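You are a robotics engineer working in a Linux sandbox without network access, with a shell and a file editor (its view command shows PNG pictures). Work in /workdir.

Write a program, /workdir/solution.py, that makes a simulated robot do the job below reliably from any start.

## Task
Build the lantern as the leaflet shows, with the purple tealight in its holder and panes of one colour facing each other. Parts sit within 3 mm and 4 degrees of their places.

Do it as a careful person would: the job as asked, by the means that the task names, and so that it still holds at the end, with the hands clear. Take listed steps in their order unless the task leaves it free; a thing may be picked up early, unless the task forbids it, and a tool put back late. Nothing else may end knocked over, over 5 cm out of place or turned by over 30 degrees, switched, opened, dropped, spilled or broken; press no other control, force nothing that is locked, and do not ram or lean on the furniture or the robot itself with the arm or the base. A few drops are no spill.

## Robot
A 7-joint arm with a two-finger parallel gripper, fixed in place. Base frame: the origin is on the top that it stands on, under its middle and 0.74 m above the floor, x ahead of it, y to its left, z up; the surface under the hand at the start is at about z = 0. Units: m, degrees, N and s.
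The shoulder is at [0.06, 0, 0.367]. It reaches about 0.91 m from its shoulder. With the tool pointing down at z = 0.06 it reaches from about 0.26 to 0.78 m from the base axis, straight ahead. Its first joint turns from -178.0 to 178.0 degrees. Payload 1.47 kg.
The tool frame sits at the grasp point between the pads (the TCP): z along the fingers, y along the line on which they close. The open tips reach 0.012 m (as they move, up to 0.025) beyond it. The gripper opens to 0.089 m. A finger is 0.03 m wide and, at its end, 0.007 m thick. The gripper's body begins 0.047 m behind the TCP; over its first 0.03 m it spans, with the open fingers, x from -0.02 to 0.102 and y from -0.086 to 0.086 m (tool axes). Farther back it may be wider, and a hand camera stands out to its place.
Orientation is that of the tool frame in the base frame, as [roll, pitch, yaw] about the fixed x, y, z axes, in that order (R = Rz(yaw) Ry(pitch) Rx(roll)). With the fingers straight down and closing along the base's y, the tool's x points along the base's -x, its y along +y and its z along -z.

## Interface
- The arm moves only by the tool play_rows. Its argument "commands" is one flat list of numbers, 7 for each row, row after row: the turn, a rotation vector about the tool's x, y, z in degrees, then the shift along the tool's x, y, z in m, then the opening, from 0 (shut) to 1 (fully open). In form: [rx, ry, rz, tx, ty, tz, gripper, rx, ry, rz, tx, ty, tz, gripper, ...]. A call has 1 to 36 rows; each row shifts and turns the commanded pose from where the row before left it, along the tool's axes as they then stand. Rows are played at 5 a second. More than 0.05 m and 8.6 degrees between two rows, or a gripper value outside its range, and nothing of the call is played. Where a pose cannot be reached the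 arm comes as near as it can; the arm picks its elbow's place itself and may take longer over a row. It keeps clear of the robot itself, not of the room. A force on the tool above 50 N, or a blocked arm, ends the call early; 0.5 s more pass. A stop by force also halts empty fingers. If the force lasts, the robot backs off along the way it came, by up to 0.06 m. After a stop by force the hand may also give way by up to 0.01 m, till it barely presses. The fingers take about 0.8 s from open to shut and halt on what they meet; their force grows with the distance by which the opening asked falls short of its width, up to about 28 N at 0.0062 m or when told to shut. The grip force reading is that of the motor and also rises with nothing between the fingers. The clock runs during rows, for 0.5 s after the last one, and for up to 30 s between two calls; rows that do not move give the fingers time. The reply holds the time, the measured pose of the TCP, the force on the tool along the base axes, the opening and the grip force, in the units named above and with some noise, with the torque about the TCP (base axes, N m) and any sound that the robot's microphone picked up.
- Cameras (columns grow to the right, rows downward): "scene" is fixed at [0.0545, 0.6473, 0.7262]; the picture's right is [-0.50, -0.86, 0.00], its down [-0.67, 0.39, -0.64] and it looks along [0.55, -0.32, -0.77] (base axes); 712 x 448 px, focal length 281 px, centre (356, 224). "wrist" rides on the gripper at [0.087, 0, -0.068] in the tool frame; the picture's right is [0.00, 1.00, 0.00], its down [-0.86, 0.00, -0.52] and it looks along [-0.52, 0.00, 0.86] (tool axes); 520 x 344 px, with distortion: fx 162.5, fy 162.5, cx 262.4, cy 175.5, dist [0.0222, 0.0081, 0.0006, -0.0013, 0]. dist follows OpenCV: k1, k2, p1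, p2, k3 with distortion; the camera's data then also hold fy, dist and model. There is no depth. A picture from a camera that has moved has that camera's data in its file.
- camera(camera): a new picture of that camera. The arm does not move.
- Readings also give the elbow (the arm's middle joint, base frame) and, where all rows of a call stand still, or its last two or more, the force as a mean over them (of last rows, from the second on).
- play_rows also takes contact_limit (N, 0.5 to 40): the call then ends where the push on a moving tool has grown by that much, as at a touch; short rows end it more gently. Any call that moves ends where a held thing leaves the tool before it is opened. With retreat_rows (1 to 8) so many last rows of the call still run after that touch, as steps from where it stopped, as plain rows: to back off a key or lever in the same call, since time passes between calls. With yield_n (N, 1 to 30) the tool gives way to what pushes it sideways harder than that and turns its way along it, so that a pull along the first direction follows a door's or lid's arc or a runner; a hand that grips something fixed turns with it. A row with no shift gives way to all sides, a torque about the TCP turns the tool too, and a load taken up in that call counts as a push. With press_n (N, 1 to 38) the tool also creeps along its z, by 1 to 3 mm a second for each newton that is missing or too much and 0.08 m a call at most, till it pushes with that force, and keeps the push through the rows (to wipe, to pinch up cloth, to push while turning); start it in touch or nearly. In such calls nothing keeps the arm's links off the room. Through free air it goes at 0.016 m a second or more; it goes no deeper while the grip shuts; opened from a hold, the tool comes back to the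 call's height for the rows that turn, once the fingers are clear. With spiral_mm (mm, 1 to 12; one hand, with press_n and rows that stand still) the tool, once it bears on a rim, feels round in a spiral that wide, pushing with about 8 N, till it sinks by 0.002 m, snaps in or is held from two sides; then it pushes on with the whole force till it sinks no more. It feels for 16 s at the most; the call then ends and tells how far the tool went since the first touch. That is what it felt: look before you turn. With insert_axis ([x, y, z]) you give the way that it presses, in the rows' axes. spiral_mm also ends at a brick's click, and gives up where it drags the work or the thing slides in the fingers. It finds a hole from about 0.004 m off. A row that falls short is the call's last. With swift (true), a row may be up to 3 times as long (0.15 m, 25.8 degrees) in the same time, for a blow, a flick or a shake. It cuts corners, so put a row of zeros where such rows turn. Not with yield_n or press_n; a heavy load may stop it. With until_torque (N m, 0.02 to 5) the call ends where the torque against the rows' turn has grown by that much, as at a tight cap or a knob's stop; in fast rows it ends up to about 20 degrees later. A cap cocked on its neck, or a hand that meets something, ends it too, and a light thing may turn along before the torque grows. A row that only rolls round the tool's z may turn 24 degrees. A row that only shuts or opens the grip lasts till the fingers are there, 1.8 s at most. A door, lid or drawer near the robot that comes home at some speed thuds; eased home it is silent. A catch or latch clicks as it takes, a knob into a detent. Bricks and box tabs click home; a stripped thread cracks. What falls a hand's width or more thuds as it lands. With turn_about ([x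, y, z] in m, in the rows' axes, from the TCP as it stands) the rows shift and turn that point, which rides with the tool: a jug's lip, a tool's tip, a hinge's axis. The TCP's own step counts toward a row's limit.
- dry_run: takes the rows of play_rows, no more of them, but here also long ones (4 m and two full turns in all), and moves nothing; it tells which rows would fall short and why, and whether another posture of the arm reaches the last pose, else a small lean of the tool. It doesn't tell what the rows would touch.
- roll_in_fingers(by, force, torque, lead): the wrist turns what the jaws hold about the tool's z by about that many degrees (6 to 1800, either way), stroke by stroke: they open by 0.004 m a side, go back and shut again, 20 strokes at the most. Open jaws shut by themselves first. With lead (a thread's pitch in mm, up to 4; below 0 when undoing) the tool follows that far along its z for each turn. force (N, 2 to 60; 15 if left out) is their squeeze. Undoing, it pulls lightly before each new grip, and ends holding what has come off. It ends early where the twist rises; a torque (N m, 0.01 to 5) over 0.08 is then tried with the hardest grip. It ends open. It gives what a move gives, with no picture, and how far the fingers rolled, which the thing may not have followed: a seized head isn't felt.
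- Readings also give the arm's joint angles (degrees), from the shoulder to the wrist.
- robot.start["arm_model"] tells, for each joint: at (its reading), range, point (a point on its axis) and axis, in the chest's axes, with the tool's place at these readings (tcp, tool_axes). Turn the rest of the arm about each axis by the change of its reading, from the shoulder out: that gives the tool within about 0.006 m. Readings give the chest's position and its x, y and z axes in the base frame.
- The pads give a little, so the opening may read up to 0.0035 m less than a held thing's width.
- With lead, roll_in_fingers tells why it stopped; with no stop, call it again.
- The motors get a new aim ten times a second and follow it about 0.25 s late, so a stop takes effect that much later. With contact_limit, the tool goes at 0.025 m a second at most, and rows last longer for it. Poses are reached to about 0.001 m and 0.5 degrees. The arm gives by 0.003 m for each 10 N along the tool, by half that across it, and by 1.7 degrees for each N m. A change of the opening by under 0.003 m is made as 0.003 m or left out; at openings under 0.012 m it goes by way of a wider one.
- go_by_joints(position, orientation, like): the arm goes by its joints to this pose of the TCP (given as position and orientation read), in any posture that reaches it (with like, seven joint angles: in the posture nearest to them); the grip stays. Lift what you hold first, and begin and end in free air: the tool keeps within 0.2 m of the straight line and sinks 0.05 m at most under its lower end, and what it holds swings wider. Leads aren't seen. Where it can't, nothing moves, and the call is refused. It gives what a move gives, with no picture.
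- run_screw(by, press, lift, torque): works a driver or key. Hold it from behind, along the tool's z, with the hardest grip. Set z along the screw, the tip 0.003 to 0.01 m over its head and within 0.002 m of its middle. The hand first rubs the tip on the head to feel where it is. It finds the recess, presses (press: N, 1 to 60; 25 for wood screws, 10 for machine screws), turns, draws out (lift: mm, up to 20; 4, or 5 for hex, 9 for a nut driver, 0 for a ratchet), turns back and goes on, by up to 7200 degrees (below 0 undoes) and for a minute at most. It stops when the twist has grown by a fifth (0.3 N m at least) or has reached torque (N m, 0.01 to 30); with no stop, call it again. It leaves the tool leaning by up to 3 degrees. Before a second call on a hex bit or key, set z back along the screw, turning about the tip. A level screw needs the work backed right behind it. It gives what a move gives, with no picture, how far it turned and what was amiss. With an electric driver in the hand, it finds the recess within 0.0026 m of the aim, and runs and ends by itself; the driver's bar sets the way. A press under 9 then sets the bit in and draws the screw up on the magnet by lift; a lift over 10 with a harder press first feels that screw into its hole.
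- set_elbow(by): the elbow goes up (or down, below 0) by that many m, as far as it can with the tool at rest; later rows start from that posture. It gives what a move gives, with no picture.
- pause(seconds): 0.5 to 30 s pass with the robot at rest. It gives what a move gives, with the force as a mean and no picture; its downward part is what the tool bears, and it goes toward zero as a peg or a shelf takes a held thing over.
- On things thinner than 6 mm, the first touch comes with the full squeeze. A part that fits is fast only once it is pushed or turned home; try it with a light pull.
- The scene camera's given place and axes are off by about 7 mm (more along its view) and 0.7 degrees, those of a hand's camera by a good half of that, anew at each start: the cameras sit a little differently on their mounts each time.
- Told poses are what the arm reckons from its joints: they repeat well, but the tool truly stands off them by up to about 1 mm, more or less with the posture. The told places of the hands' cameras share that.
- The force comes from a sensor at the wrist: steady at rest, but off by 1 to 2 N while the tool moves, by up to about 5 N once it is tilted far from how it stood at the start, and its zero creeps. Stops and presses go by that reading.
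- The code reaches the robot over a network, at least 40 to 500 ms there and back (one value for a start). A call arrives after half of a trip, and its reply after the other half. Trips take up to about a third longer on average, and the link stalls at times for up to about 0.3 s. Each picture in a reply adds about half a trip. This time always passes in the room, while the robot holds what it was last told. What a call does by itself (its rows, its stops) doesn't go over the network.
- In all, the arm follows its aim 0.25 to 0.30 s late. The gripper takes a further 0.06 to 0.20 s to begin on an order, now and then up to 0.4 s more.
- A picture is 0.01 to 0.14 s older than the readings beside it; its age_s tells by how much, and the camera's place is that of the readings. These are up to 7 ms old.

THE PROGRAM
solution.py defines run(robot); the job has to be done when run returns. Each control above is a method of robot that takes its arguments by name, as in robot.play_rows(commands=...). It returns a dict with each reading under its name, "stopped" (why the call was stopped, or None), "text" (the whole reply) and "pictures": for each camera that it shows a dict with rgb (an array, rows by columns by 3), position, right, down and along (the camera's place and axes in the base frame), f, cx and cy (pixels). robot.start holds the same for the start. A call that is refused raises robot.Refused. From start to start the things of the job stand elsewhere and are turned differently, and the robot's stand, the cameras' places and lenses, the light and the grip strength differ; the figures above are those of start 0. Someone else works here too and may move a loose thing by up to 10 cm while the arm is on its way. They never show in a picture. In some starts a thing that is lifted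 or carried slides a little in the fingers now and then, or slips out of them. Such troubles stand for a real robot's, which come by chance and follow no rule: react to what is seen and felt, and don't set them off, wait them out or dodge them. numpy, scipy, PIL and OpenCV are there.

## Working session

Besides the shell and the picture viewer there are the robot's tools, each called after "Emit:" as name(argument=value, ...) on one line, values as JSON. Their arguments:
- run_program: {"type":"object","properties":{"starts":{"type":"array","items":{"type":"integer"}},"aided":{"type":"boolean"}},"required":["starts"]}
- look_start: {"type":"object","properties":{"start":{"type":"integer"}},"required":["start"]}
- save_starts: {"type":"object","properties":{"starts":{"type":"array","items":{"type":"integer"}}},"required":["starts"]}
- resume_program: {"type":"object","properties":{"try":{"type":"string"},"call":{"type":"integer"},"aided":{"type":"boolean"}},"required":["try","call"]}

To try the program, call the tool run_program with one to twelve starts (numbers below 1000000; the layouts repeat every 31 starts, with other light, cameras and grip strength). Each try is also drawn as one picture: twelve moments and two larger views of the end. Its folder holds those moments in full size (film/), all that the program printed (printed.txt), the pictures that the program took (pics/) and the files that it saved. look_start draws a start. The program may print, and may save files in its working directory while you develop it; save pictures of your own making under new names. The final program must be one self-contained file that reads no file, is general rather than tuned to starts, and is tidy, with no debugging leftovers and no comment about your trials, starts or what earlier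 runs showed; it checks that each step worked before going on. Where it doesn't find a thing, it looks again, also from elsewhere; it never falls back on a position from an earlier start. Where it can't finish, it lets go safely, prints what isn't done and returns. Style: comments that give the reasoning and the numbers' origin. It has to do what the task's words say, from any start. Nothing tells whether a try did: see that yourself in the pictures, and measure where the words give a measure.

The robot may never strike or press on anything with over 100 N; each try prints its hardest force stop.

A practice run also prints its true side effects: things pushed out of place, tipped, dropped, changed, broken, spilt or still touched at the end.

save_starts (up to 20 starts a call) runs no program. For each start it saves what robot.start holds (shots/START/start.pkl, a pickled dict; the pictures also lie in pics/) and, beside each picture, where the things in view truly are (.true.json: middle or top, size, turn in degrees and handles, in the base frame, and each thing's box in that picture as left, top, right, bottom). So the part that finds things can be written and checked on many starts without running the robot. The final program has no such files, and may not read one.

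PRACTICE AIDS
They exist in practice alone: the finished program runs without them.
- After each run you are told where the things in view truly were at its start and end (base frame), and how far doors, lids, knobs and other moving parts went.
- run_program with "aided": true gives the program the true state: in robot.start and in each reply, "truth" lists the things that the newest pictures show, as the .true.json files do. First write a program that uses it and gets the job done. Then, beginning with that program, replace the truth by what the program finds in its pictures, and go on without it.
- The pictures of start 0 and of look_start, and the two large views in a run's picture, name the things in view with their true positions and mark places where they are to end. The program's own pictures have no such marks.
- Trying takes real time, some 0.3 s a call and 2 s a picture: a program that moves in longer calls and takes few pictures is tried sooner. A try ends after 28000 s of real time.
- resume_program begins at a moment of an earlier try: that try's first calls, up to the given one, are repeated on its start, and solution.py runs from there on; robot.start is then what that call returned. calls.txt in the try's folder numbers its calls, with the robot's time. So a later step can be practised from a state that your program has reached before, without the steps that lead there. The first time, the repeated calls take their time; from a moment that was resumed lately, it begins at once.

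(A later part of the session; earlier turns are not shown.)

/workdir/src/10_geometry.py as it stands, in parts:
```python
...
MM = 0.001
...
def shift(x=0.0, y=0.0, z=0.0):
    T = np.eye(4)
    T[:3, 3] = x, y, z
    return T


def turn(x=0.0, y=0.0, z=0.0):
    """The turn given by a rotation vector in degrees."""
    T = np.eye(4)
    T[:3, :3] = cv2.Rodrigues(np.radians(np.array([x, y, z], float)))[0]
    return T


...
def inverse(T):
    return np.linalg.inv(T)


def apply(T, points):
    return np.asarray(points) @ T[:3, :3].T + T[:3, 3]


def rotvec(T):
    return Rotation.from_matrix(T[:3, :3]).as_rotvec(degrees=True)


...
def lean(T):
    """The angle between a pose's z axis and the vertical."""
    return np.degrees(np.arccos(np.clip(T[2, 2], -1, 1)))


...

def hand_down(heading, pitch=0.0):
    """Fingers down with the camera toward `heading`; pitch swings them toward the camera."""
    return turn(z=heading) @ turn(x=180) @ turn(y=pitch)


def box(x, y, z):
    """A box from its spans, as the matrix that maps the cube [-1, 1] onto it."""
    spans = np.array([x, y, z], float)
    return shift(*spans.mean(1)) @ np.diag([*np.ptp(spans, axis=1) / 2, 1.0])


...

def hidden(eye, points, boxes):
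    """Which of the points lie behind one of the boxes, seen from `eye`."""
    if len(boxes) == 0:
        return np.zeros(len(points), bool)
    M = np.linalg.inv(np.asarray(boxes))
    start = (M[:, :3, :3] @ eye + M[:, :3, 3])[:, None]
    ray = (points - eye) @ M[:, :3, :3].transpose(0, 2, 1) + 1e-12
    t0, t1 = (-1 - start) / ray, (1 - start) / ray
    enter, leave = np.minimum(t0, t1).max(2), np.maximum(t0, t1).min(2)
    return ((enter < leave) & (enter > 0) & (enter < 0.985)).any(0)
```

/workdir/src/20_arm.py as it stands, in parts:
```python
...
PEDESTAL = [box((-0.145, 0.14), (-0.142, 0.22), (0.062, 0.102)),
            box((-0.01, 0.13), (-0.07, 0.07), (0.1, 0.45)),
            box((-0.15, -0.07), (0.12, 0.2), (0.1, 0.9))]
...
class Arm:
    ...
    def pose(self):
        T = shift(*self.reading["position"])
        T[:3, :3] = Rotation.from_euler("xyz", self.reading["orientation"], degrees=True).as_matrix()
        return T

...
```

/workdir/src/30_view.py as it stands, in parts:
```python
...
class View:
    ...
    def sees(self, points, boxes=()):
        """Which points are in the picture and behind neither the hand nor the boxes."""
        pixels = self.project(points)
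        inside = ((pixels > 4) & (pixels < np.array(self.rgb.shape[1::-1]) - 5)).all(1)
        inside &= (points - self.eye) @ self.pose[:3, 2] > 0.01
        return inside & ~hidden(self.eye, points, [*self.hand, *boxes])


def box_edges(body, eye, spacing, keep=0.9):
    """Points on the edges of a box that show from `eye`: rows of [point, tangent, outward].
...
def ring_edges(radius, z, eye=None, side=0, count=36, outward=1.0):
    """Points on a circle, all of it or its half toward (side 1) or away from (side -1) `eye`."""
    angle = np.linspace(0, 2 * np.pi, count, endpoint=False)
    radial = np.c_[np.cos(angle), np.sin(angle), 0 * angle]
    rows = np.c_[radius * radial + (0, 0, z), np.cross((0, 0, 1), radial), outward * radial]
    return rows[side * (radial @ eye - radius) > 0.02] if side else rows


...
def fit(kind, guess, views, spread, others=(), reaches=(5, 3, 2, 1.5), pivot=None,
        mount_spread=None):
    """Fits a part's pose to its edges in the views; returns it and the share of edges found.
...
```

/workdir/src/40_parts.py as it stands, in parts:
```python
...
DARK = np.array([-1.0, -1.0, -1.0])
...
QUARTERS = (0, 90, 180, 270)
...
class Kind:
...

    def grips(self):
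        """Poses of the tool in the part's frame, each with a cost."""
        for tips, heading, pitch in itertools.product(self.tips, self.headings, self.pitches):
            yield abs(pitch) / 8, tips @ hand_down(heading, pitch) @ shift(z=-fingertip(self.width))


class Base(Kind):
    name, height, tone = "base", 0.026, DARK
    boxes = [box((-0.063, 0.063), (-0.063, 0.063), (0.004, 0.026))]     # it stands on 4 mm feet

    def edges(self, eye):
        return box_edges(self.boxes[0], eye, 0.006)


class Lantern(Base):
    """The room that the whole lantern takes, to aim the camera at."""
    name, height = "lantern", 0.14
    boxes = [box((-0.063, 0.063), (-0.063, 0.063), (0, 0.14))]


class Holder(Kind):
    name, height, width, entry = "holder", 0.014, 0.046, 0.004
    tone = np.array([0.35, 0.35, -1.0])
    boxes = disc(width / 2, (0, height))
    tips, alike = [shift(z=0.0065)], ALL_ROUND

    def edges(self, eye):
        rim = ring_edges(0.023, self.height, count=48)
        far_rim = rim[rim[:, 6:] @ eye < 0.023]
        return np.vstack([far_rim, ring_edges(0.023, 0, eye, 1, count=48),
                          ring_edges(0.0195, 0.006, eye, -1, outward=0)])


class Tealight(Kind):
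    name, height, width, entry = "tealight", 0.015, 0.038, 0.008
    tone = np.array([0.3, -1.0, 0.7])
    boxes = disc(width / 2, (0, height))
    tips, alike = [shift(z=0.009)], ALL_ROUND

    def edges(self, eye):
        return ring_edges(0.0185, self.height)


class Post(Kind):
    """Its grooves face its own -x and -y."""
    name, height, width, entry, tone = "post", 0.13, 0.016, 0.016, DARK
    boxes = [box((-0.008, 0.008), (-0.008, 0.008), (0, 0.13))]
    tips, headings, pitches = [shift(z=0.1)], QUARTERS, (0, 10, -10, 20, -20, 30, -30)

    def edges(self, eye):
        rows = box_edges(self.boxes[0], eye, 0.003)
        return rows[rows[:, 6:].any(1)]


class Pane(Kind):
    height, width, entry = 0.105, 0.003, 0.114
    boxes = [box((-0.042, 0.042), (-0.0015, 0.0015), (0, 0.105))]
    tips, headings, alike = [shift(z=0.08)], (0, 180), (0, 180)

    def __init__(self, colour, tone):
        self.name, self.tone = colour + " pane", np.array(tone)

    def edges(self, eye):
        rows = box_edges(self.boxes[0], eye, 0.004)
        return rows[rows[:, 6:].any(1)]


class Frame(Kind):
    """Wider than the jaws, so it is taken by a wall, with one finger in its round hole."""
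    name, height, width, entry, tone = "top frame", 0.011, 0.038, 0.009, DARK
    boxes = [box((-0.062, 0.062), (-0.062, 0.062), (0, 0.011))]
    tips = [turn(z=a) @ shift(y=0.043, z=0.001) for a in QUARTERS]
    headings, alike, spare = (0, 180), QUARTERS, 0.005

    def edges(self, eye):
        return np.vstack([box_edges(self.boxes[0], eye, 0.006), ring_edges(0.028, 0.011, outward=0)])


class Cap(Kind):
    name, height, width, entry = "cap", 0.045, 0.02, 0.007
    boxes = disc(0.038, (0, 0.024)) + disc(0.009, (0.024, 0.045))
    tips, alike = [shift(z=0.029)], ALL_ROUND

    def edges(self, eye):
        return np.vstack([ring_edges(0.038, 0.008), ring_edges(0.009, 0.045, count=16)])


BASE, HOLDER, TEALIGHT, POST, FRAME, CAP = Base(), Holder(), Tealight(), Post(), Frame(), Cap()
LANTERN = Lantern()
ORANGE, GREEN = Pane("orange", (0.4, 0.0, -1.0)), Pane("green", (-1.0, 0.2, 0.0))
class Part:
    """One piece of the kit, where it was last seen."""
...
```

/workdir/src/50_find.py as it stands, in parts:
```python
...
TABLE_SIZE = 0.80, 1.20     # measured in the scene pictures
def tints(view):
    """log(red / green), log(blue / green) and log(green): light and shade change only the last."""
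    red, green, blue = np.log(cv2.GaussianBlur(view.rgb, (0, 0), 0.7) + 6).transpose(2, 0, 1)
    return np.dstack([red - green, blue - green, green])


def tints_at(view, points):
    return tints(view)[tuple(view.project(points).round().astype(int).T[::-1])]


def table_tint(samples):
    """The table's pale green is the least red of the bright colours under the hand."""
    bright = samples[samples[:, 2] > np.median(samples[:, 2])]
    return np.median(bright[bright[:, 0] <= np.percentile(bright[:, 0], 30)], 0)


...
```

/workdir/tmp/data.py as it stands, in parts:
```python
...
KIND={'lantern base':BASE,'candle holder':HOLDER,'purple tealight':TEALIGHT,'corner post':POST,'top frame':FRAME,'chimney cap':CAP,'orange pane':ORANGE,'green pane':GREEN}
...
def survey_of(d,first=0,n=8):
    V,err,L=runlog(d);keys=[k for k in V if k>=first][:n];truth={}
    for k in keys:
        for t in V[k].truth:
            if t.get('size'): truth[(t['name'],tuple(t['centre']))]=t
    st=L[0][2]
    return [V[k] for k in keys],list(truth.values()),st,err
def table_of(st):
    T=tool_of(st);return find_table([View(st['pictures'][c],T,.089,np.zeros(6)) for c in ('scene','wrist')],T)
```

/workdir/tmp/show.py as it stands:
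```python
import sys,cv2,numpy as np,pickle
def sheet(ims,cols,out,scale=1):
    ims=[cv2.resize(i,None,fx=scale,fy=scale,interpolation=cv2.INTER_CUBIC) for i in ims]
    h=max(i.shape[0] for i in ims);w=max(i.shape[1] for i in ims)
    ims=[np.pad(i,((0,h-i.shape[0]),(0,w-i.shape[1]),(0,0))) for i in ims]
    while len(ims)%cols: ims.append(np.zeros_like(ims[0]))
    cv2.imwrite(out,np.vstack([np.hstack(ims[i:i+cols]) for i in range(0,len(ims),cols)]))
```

View /workdir/tmp/a.png

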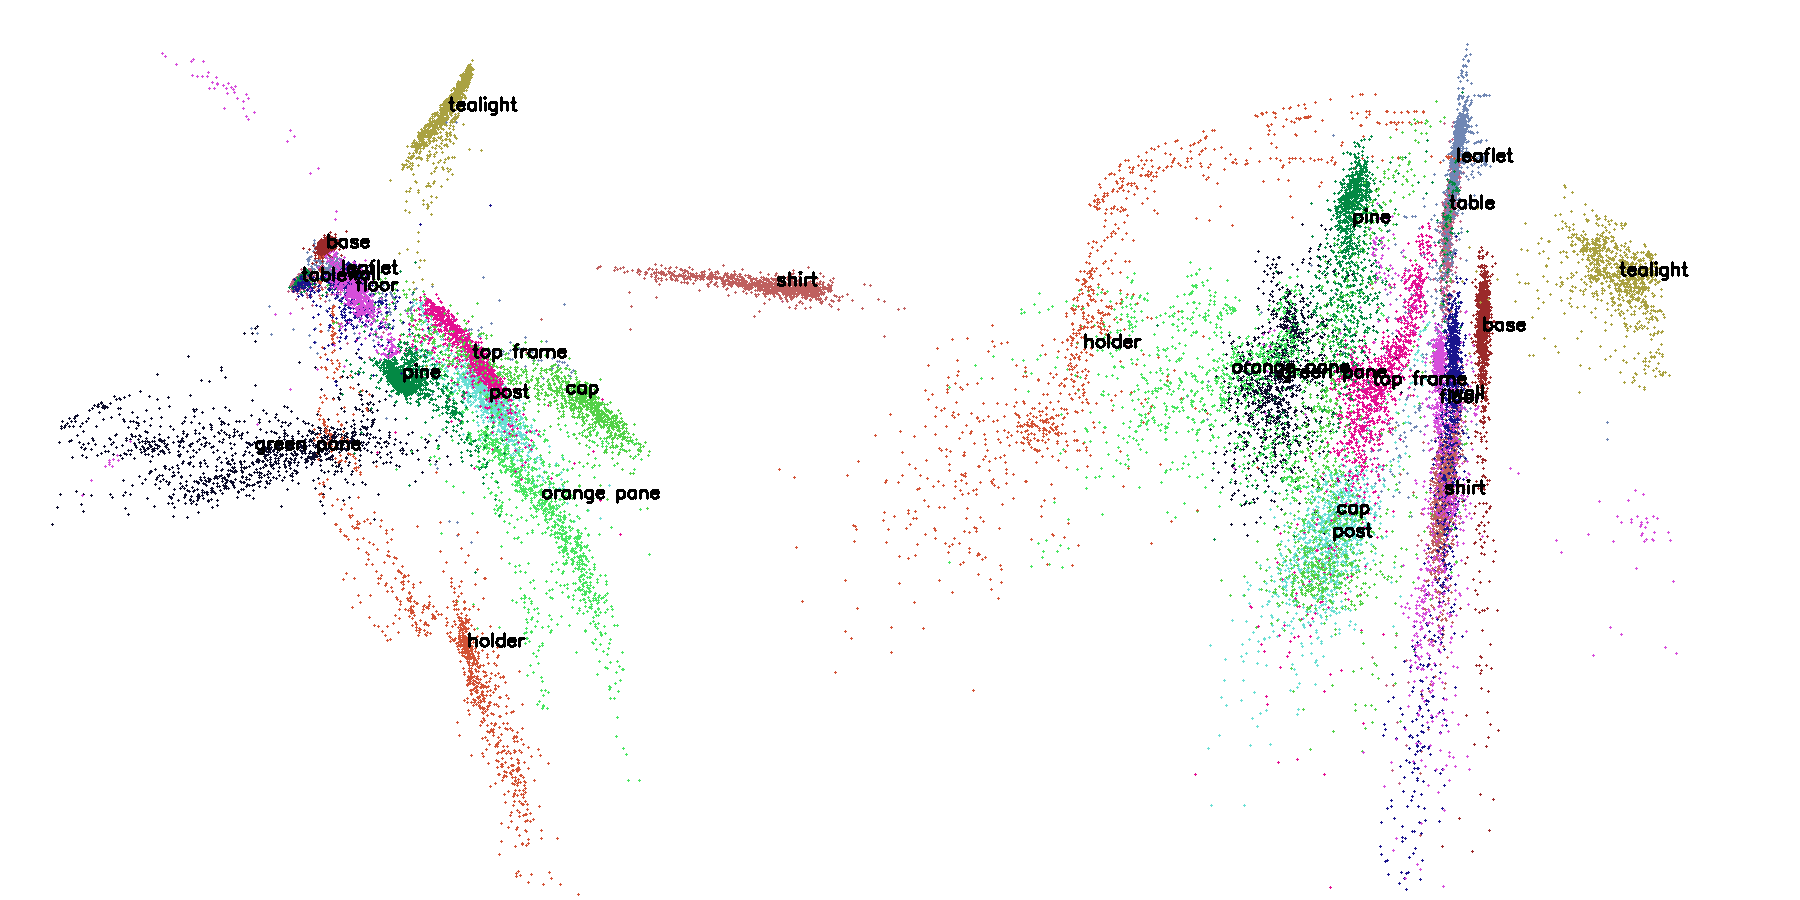

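```bash
cd /workdir && cat >> src/50_find.py <<'E'


# The middle and the spread of each material's tints, less the table's in the same picture.
MATERIALS = {"table": ((0.00, 0.00, -0.1), (0.02, 0.02, 0.4)),
             "wall": ((0.10, -0.01, -0.9), (0.035, 0.035, 0.5)),
             "pine": ((0.21, -0.22, -0.15), (0.05, 0.05, 0.3)),
             "red": ((0.95, 0.00, -1.0), (0.15, 0.06, 0.4)),
             "paper": ((0.08, 0.00, 0.15), (0.03, 0.03, 0.25)),
             "slate": ((0.05, 0.07, -0.5), (0.02, 0.02, 0.3)),
             "brass": ((0.30, -0.85, -0.4), (0.11, 0.22, 0.5)),
             "purple": ((0.30, 0.36, -0.25), (0.08, 0.1, 0.3)),
             "walnut": ((0.36, -0.22, -0.95), (0.06, 0.08, 0.35)),
             "copper": ((0.54, -0.25, -0.9), (0.08, 0.08, 0.5)),
             "orange": ((0.43, -0.50, -0.55), (0.1, 0.13, 0.3)),
             "green": ((-0.12, -0.38, -0.55), (0.15, 0.09, 0.35))}
CELL = 0.004


def material_shares(view, table):
    """For each material, a picture of how likely each pixel is to show it."""
    points = apply(table, lattice(np.arange(-0.39, 0.4, 0.02), np.arange(-0.59, 0.6, 0.02), 0.0))
    tint = tints(view) - table_tint(tints_at(view, points[view.sees(points, PEDESTAL)]))
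    odds = np.array([np.exp(-0.5 * (((tint - middle) / spread) ** 2).sum(2))
                     for middle, spread in MATERIALS.values()], np.float32)
    return dict(zip(MATERIALS, odds / (odds.sum(0) + 0.003)))


class Volume:
    """The space over the table: for each cell, the share of views that show a material there."""

    def __init__(self, views, table, materials, screens):
        self.corner = table @ shift(-TABLE_SIZE[0] / 2, -TABLE_SIZE[1] / 2)
        size = [round(side / CELL) for side in (*TABLE_SIZE, 0.28)]
        sums = np.zeros((size[2], size[1], size[0], len(materials) + 1), np.float32)
        for view in views:
            shares = material_shares(view, table)
            rows, columns = view.rgb.shape[:2]
            pinhole = np.array([[view.focal[0], 0, view.centre[0]], [0, view.focal[1], view.centre[1]], [0, 0, 1]])
            picture = np.dstack([shares[m] for m in materials] + [np.ones((rows, columns), np.float32)])
            picture = cv2.undistort(picture, pinhole, view.distortion)
            rays = lattice(np.arange(0.5, rows, 2), np.arange(0.5, columns, 2), 1.0)[:, [1, 0, 2]] @ inverse(pinhole).T
            covered = hidden(view.eye, apply(view.pose, 2 * rays), [*view.hand, *screens])
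            picture[np.kron(covered.reshape(rows // 2, -1), np.ones((2, 2))) > 0] = 0
            for level, layer in enumerate(sums):
                M = pinhole @ (inverse(view.pose) @ self.corner @ shift(z=level * CELL))[:3, [0, 1, 3]] * (CELL, CELL, 1)
                layer += cv2.warpPerspective(picture, M, size[:2], flags=cv2.INTER_LINEAR | cv2.WARP_INVERSE_MAP)
        # The extra view in the divisor makes a cell count for less where few views see it.
        self.shares = {m: sums[..., i] / (sums[..., -1] + 1) for i, m in enumerate(materials)}

    def candidates(self, kind, count):
        """The poses where most of the kind's colour is inside it and least is round it."""
        points, weights = kind.template()
        pad = int(np.linalg.norm(points, axis=1).max() / CELL) + 2
        shares = self.shares[kind.material]
        rows, columns = shares.shape[1:]
        padded = np.pad(shares, ((4, 40), (pad, pad), (pad, pad)))
        best, poses = np.zeros((rows, columns), np.float32), []
        which = np.zeros((rows, columns), int)
        for stance in kind.stances():
            cells = np.round(apply(stance, points) / CELL).astype(int) + (pad, pad, 4)
            score = np.zeros_like(best)
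            for weight, (x, y, z) in zip(weights, cells):
                score = cv2.scaleAdd(padded[z, y:y + rows, x:x + columns], weight, score)
            which[score > best] = len(poses)
            best = np.maximum(best, score)
            poses.append(stance)
        peaks = np.argwhere((best == ndimage.maximum_filter(best, 7)) & (best > 0.04))
        peaks = sorted(map(tuple, peaks), key=lambda peak: -best[peak])[:count]
        return [(best[y, x], self.corner @ shift(x * CELL, y * CELL) @ poses[which[y, x]] @ shift(z=-kind.middle)) for y, x in peaks]
E
python - <<'E'
s=open('src/10_geometry.py').read()
s=s.replace('''def hand_down(''','''def lattice(x, y, z):
    return np.stack(np.meshgrid(x, y, z, indexing="ij"), -1).reshape(-1, 3)


def hand_down(''')
s=s.replace('''def hidden(''','''def corners(boxes):
    return np.vstack([apply(b, lattice((-1, 1), (-1, 1), (-1, 1))) for b in boxes])


def outside(points, boxes):
    """How far each point is outside the nearest of the boxes (below 0 inside)."""
    return np.min([((np.abs(apply(inverse(b), points)) - 1) * np.linalg.norm(b[:3, :3], axis=0)).max(1)
                   for b in boxes], 0)


def hidden(''')
open('src/10_geometry.py','w').write(s)
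s=open('src/40_parts.py').read()
s=s.replace('''    def grips(self):''','''    tilts, yaws, levels = (0,), (0,), (0, 0.01, 0.022)

    def template(self):
        """Points in the part, weighted up, and points round it, weighted down; from its middle."""
        ends = corners(self.boxes)
        margin = self.halo
        points = np.random.default_rng(0).uniform(ends.min(0) - 2 * margin, ends.max(0) + 2 * margin, (4000, 3))
        gap = outside(points, self.boxes)
        inner, outer = points[gap < -MM][:60], points[(gap > margin) & (gap < 2 * margin)][:80]
        weights = [1 / len(inner)] * len(inner) + [-1 / len(outer)] * len(outer)
        return np.vstack([inner, outer]) - (0, 0, self.middle), weights

    halo = 0.006

    def stances(self):
        """The ways it may stand or lie, as poses of its middle over a point of the table."""
        for tilt in self.tilts:
            tilted = turn(x=tilt)
            lowest = apply(tilted @ shift(z=-self.middle), corners(self.boxes))[:, 2].min()
            for yaw, level in itertools.product(self.yaws, self.levels):
                yield shift(z=level - lowest) @ turn(z=yaw) @ tilted

    def grips(self):''')
s=s.replace('''    name, height, tone = "base", 0.026, DARK
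''','''    name, height, tone = "base", 0.026, DARK
    material, yaws, levels = "slate", range(0, 90, 6), (0.004,)
''')
s=s.replace('''class Lantern(Base)''','''class Leaflet(Kind):
    """A card that faces its own -y and leans back by 28 degrees on a stand."""
    name, height, material = "leaflet", 0.3, "paper"
    tilts, yaws, levels, halo = (-28,), range(-130, -49, 4), (0,), 0.012
    boxes = [box((-0.21, 0.21), (0, 0.006), (0, 0.3))]

    def edges(self, eye):
        return box_edges(self.boxes[0], eye, 0.015)


class Lantern(Base)''')
s=s.replace('''    tone = np.array([0.35, 0.35, -1.0])''','''    tone, material = np.array([0.35, 0.35, -1.0]), "brass"''')
s=s.replace('''    tone = np.array([0.3, -1.0, 0.7])''','''    tone, material = np.array([0.3, -1.0, 0.7]), "purple"''')
s=s.replace('''"post", 0.13, 0.016, 0.016, DARK
''','''"post", 0.13, 0.016, 0.016, DARK
    material, tilts, yaws = "walnut", (0, 90), range(0, 180, 8)
''')
s=s.replace('''0.105, 0.003, 0.114
''','''0.105, 0.003, 0.114
    tilts, yaws = (0, 90), range(0, 180, 8)
''').replace('''self.name, self.tone = colour + " pane", np.array(tone)''','''self.name, self.material, self.tone = colour + " pane", colour, np.array(tone)''')
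s=s.replace('''    boxes = [box((-0.062, 0.062), (-0.062, 0.062), (0, 0.011))]
    tips =''','''    slab = box((-0.062, 0.062), (-0.062, 0.062), (0, 0.011))
    boxes = [turn(z=a) @ box((-0.062, 0.062), (0.028, 0.062), (0, 0.011)) for a in QUARTERS]
    material, yaws = "walnut", range(0, 90, 6)
    tips =''').replace("box_edges(self.boxes[0], eye, 0.006), ring_edges(0.028","box_edges(self.slab, eye, 0.006), ring_edges(0.028")
s=s.replace('''"cap", 0.045, 0.02, 0.007
''','''"cap", 0.045, 0.02, 0.007
    material = "copper"
''').replace("LANTERN = Lantern()","LANTERN, LEAFLET = Lantern(), Leaflet()")
open('src/40_parts.py','w').write(s)
E
cat > tmp/d1.py <<'E'
from data import *
import time
for d in sorted(glob.glob('runs/017*'))[int(sys.argv[1]):int(sys.argv[2])]:
    vs,tr,st,err=survey_of(d);tb=table_of(st);t0=time.time()
    vol=Volume(vs,tb,['paper','slate'],PEDESTAL);print(d,round(time.time()-t0,1))
    lf=[t for t in tr if t['name']=='lantern leaflet'][0];LP=shift(*lf['centre'])@turn(z=lf['yaw'])@shift(0,-0.0965,-0.133)@turn(x=-28)
    for sc,P in vol.candidates(LEAFLET,2):
        Q,sh=fit(LEAFLET,P,vs,[.02,.02,.001,1,.1,5],PEDESTAL,(12,8,5,3,2));print(' leaflet %.2f'%sc,(inverse(LP)@P)[:3,3]*1e3,(inverse(LP)@Q)[:3,3]*1e3,rotvec(inverse(LP)@Q),'%.2f'%sh)
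    scr=[*PEDESTAL,LP@LEAFLET.boxes[0]]
    def show(k,n):
        o=''
        for sc,P in vol.candidates(k,n):
            Q,sh=fit(k,P,vs,[.006]*3+[4,4,6],scr,(4,3,2,1.5))
            ds=[np.linalg.norm(apply(Q,(0,0,k.middle))-t['centre'])*1e3 for t in tr if KIND.get(t['name']) is k]
            o+=' %.2f/%.2f/%.0f'%(sc,sh,min(ds))+('L' if lean(P)>45 else '')
        print(' %-11s'%k.name,o)
    show(BASE,2);P=vol.candidates(BASE,1)[0][1]
    fit(BASE,P,vs,[.01,.01,.0002,.05,.05,5],scr,(6,4,3,2,1.5,1.5),None,[.003,.003,.007]+[.4]*3)
    vol=Volume(vs,tb,['brass','purple','walnut','copper','orange','green'],scr);print(' ',err*[1e3,1e3,1e3,1,1,1],round(time.time()-t0,1))
    for k,n in ((HOLDER,3),(TEALIGHT,3),(CAP,3),(FRAME,3),(POST,8),(ORANGE,6),(GREEN,6)): show(k,n)
    print(round(time.time()-t0,1))
E
python tmp/d1.py 0 2 > tmp/o1.txt & python tmp/d1.py 4 6 > tmp/o2.txt; wait; cat tmp/o1.txt tmp/o2.txt
```

```text
runs/017_start12 1.7
 leaflet 0.32 [-5.92 -1.42  2.43] [ 0.15 -1.75  4.08] [-0.85  0.   -0.08] 0.63
 leaflet 0.30 [20.28 20.37 14.02] [ 4.71 25.31 12.67] [-0.38  3.87 -8.64] 0.27
 base         0.58/0.72/1 0.05/0.09/633
  [-0.09 -0.66 -2.27  0.03  0.09  0.29] 4.6
 holder       0.45/0.86/1 0.07/0.17/553 0.07/0.13/392
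 tealight     0.45/0.75/1
 cap          0.31/0.81/1 0.06/0.55/109 0.05/0.50/98
 top frame    0.37/0.70/4 0.25/0.35/68 0.20/0.44/90
 post         0.39/0.80/13 0.34/0.29/439L 0.33/0.52/484L 0.32/0.29/502L 0.31/0.73/13 0.30/0.36/505L 0.29/0.82/13 0.29/0.36/460L
 orange pane  0.27/0.62/2 0.26/0.67/1 0.21/0.28/41 0.20/0.18/28 0.20/0.23/41 0.12/0.18/43
 green pane   0.36/0.71/3 0.30/0.64/3 0.27/0.25/39 0.24/0.21/30 0.21/0.21/41 0.21/0.24/40
7.3
runs/017_start31 1.6
 leaflet 0.29 [16.09 19.71 13.67] [ 4.79 22.85 15.17] [-0.49  4.23 -9.29] 0.29
 leaflet 0.28 [-0.83 -3.5   1.33] [-0.16  6.39  4.66] [2.62 0.43 0.46] 0.38
 base         0.51/0.47/4 0.06/0.11/689
  [-4.76 -5.1  -2.72  0.23 -0.11  0.1 ] 4.2
 holder       0.51/0.80/2 0.07/0.20/184 0.07/0.29/272
 tealight     0.59/0.99/1
 cap          0.29/0.79/1 0.04/0.42/158 0.04/0.44/135
 top frame    0.39/0.53/8 0.25/0.33/63 0.20/0.39/95
 post         0.38/0.81/14 0.35/0.42/472L 0.35/0.27/427L 0.33/0.26/502L 0.31/0.31/493L 0.31/0.30/483L 0.31/0.74/14 0.30/0.82/14
 orange pane  0.29/0.59/3 0.26/0.66/2 0.21/0.30/40 0.21/0.21/40 0.21/0.30/29 0.21/0.21/28
 green pane   0.36/0.64/5 0.29/0.62/16 0.26/0.23/39 0.24/0.17/33 0.21/0.22/42 0.19/0.20/85L
6.9
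runs/017_start36 1.6
 leaflet 0.21 [25.57 -2.91  1.64] [23.72 10.17  1.97] [ 2.88  2.21 -4.03] 0.38
 leaflet 0.20 [26.26 10.09  8.56] [17.66  9.39  7.12] [ 0.59 -5.07  7.42] 0.37
 base         0.54/0.87/6 0.16/0.45/308
  [ 2.21 -2.41  6.79 -0.1  -0.3  -0.12] 4.2
 holder       0.35/0.86/2 0.11/0.22/537 0.10/0.19/508
 tealight     0.56/0.89/2
 cap          0.27/0.57/6 0.15/0.56/39 0.06/0.54/597
 top frame    0.37/0.57/6 0.21/0.44/94 0.20/0.46/79
 post         0.39/0.52/11 0.39/0.39/499L 0.38/0.45/529L 0.37/0.32/463L 0.36/0.47/12 0.35/0.40/436L 0.33/0.31/468L 0.32/0.71/12
 orange pane  0.28/0.60/2 0.27/0.68/2 0.19/0.34/40 0.19/0.24/39 0.19/0.34/40 0.18/0.14/44
 green pane   0.32/0.42/993 0.32/0.67/5 0.31/0.65/4 0.31/0.37/39 0.25/0.26/94L 0.24/0.33/42
6.5
runs/017_start37 1.6
 leaflet 0.31 [-5.94 -4.78  0.65] [-1.36  0.3   1.64] [ 1.11 -0.01 -0.27] 0.42
 leaflet 0.29 [24.26  2.89  4.73] [15.61  5.78  2.59] [ 0.34  3.67 -7.38] 0.27
 base         0.55/0.56/3 0.05/0.07/634
  [ 0.11  0.22  6.68 -0.05  0.19 -0.17] 4.2
 holder       0.34/0.52/1 0.09/0.17/691 0.07/0.18/694
 tealight     0.58/0.99/1
 cap          0.31/0.81/2 0.08/0.42/593 0.08/0.50/558
 top frame    0.37/0.48/11 0.22/0.35/69 0.22/0.36/90
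 post         0.39/0.65/13 0.36/0.21/515L 0.35/0.31/510L 0.34/0.37/480L 0.34/0.29/455L 0.32/0.79/13 0.32/0.39/449L 0.31/0.71/13
 orange pane  0.27/0.50/4 0.24/0.57/4 0.21/0.17/29 0.20/0.17/39 0.16/0.22/30 0.12/0.29/82L
 green pane   0.31/0.52/6 0.28/0.33/41 0.28/0.64/16 0.22/0.34/30 0.22/0.22/41 0.21/0.24/73L
6.8
```

```bash
cd /workdir && python - <<'E'
s=open('src/50_find.py').read()
s=s.replace("""padded = np.pad(shares, ((4, 40), (pad, pad), (pad, pad)))""","""padded = np.pad(shares, ((4, 40), (pad, pad), (pad, pad)), mode="edge")""")
s+='''

def sharpen(kind, guess, views, screens):
    """Fits a rough pose. Colours tell least about the height, so a few heights are tried."""
    guesses = [shift(z=z) @ guess for z in kind.heights]
    fits = [fit(kind, T, views, kind.spread, screens, kind.reaches, pivot=shift(*apply(T, (0, 0, kind.middle))))
            for T in guesses if corners(T @ np.array(kind.boxes))[:, 2].min() > -0.006]
    return max(fits, key=lambda found: found[1])


def find_parts(kind, count, volume, views, known, fixtures):
    """Up to `count` parts of a kind that don't run into the known ones, the surest first."""
    def free(part, others):
        taken = [b for other in others for b in other.boxes]
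        return not taken or np.mean(outside(apply(part.pose, core), taken) < 0.004) < 0.25

    points, weights = kind.template()
    core = points[np.array(weights) > 0] + (0, 0, kind.middle)
    screens = [*fixtures, *(b for p in known if not isinstance(p.kind, Pane) for b in p.boxes)]
    rough = [(score, T) for score, T in volume.candidates(kind, 40) if free(Part(kind, T), known)]
    rated, found = [], []
    for score, T in rough[:2 * count + 3]:
        T, share = sharpen(kind, T, views, screens)
        rated.append((score * share, Part(kind, T)))
    for rating, part in sorted(rated, key=lambda pair: -pair[0]):
        if free(part, known + found):
            part.rating = rating
            found.append(part)
    return found
'''
open('src/50_find.py','w').write(s)
s=open('src/40_parts.py').read()
s=s.replace('''    halo = 0.006
''','''    halo = 0.006
    heights, spread, reaches = (0,), (0.006, 0.006, 0.006, 10, 10, 6), (4, 3, 2, 1.5)
''')
s=s.replace('''    material, yaws, levels = "slate", range(0, 90, 6), (0.004,)
''','''    material, yaws, levels = "slate", range(0, 90, 6), (0.004,)
    spread, reaches = (0.01, 0.01, 0.0002, 0.05, 0.05, 5), (6, 4, 3, 2)
''')
s=s.replace('''    boxes = [box((-0.21, 0.21), (0, 0.006), (0, 0.3))]
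''','''    boxes = [box((-0.21, 0.21), (0, 0.006), (0, 0.3))]
    tone, spread, reaches = np.array([1.0, 0, 0]), (0.02, 0.02, 0.0005, 0.1, 0.1, 6), (20, 12, 8, 5, 3)
''').replace("        return box_edges(self.boxes[0], eye, 0.015)","        rows = box_edges(self.boxes[0], eye, 0.015)\n        return rows[rows[:, 6:].any(1)]")
s=s.replace('''"walnut", (0, 90), range(0, 180, 8)
''','''"walnut", (0, 90), range(0, 180, 8)
    heights = (-0.011, 0, 0.011)
''').replace('''    tilts, yaws = (0, 90), range(0, 180, 8)
''','''    tilts, yaws, heights = (0, 90), range(0, 180, 8), (-0.011, 0, 0.011)
''').replace('''    material, yaws = "walnut", range(0, 90, 6)
''','''    material, yaws, heights = "walnut", range(0, 90, 6), (-0.008, 0, 0.008)
''')
open('src/40_parts.py','w').write(s)
E
cat > tmp/d1.py <<'E'
from data import *
import time
def test(d,first=0):
    vs,tr,st,err=survey_of(d,first);tb=table_of(st);t0=time.time()
    vol=Volume(vs,tb,['paper','slate'],PEDESTAL)
    lf=[t for t in tr if t['name']=='lantern leaflet'][0];LP=shift(*lf['centre'])@turn(z=lf['yaw'])@shift(0,-0.0965,-0.133)@turn(x=-28)
    def show(k,n,known,fx):
        ps=find_parts(k,n,vol,vs,known,fx);o=''
        for i,p in enumerate(ps[:n+2]):
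            ds=[np.linalg.norm(p.middle-t['centre'])*1e3 for t in tr if KIND.get(t['name']) is k] or [np.linalg.norm((p.pose-LP)[:3,3])*1e3]
            o+=(' |' if i==n else '')+' %.2f/%.0f'%(p.rating,min(ds))+('L' if lean(p.pose)>45 else '')
        print(k.name[:4]+o,end='; ');return ps[:n]
    print(d[5:],end=' ')
    known=show(BASE,1,[],PEDESTAL)
    known[0].pose,_=fit(BASE,known[0].pose,vs,BASE.spread,PEDESTAL,(6,4,3,2,1.5,1.5),None,[.003,.003,.007]+[.4]*3)
    known+=show(LEAFLET,1,known,PEDESTAL)
    vol=Volume(vs,tb,['brass','purple','walnut','copper','orange','green'],[*PEDESTAL,*known[1].boxes])
    for k,n in ((HOLDER,1),(TEALIGHT,1),(CAP,1),(FRAME,1),(POST,4),(ORANGE,2),(GREEN,2)): known+=show(k,n,known,PEDESTAL)
    print(round(time.time()-t0,1))
if __name__=='__main__':
    for d in sorted(glob.glob(sys.argv[1]))[int(sys.argv[2])::2]: test(d)
E
export OMP_NUM_THREADS=1; python tmp/d1.py 'runs/017*' 0 > tmp/o1.txt & python tmp/d1.py 'runs/017*' 1 > tmp/o2.txt; wait; cat tmp/o1.txt tmp/o2.txt
```

```text
017_start12 base 0.25/1 | 0.01/666; leaf 0.18/5 | 0.03/58; hold 0.35/1 | 0.01/408 0.01/525; teal 0.37/0; cap 0.19/1 | 0.03/109 0.02/540; top  0.20/0 | 0.05/912 0.04/83; post 0.32/13 0.24/13 0.23/13 0.20/0 | 0.10/566L 0.08/548L; oran 0.17/16 0.15/1 | 0.05/40 0.04/42; gree 0.24/3 0.20/15 | 0.05/30 0.01/922; 11.6
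017_start32 base 0.18/5 | 0.01/613; leaf 0.16/6 | 0.03/36 0.02/77; hold 0.38/3 | 0.02/450 0.01/586; teal 0.58/2; cap 0.18/2 | 0.03/662 0.02/212; top  0.21/1 | 0.04/79 0.04/87; post 0.32/13 0.24/14 0.23/3 0.19/14 | 0.04/211L 0.04/63; oran 0.14/2 0.13/18 | 0.04/39 0.04/52L; gree 0.21/18 0.19/2 | 0.08/36 0.05/43; 11.0
017_start36 base 0.19/4 | 0.03/293 0.02/303; leaf 0.11/5 | 0.02/49; hold 0.25/2 | 0.02/536 0.02/509; teal 0.49/2; cap 0.15/3 | 0.03/593 0.03/145; top  0.24/1 | 0.05/76; post 0.23/1 0.22/1 0.20/13 0.17/12 | 0.07/358L 0.06/36; oran 0.17/2 0.15/1 | 0.05/63L 0.05/44L; gree 0.22/9 0.21/6 | 0.05/66L 0.03/909; 12.0
017_start38 base 0.14/3 | 0.01/686; leaf 0.16/6 | 0.02/71 0.02/73; hold 0.24/1 | 0.01/540 0.01/413; teal 0.59/2; cap 0.08/15 | 0.02/54 0.02/632; top  0.18/1 | 0.02/952; post 0.28/13 0.24/13 0.20/13 0.18/1 | 0.07/504 0.05/32; oran 0.16/16 0.12/17 | 0.03/39 0.03/44L; gree 0.18/1 0.16/16 | 0.03/1030L 0.01/974; 10.9
017_start31 base 0.11/6 | 0.01/761; leaf 0.15/6; hold 0.34/2 | 0.01/571 0.01/184; teal 0.58/1; cap 0.18/1; top  0.20/2 | 0.04/74; post 0.31/14 0.25/14 0.23/14 0.20/1 | 0.08/525L 0.08/558L; oran 0.17/16 0.15/1 | 0.06/39 0.05/53L; gree 0.22/1 0.18/16 | 0.03/80L 0.02/937; 11.7
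017_start33 base 0.16/4 | 0.01/670; leaf 0.16/4 | 0.02/36 0.02/89; hold 0.47/1 | 0.01/198 0.01/411; teal 0.42/2 | 0.00/814; cap 0.16/5 | 0.02/177 0.02/598; top  0.21/1 | 0.04/100; post 0.30/13 0.22/13 0.21/13 0.19/13 | 0.09/420L 0.08/363L; oran 0.20/3 0.13/3 | 0.03/62 0.02/473L; gree 0.21/3 0.15/17 | 0.06/58 0.05/974; 11.1
017_start37 base 0.19/3 | 0.01/687; leaf 0.14/5 | 0.02/58; hold 0.13/3 | 0.01/669 0.01/673; teal 0.57/1; cap 0.20/2 | 0.03/559 0.03/619; top  0.17/1 | 0.03/90 0.03/533; post 0.26/13 0.25/13 0.22/1 0.22/1 | 0.06/370L 0.06/426L; oran 0.14/17 0.13/4 | 0.04/51L 0.02/396L; gree 0.19/16 0.18/2 | 0.09/46; 11.9
017_start42 base 0.20/1 | 0.02/762; leaf 0.17/4 | 0.03/77; hold 0.44/1 | 0.02/198 0.02/213; teal 0.59/1; cap 0.18/2 | 0.03/59 0.03/149; top  0.21/1 | 0.05/75; post 0.25/14 0.23/13 0.17/13 0.14/189L | 0.13/7 0.10/512L; oran 0.20/4 0.18/3 | 0.04/46 0.04/40; gree 0.24/16 0.23/16 | 0.07/45 0.04/48; 11.9
```

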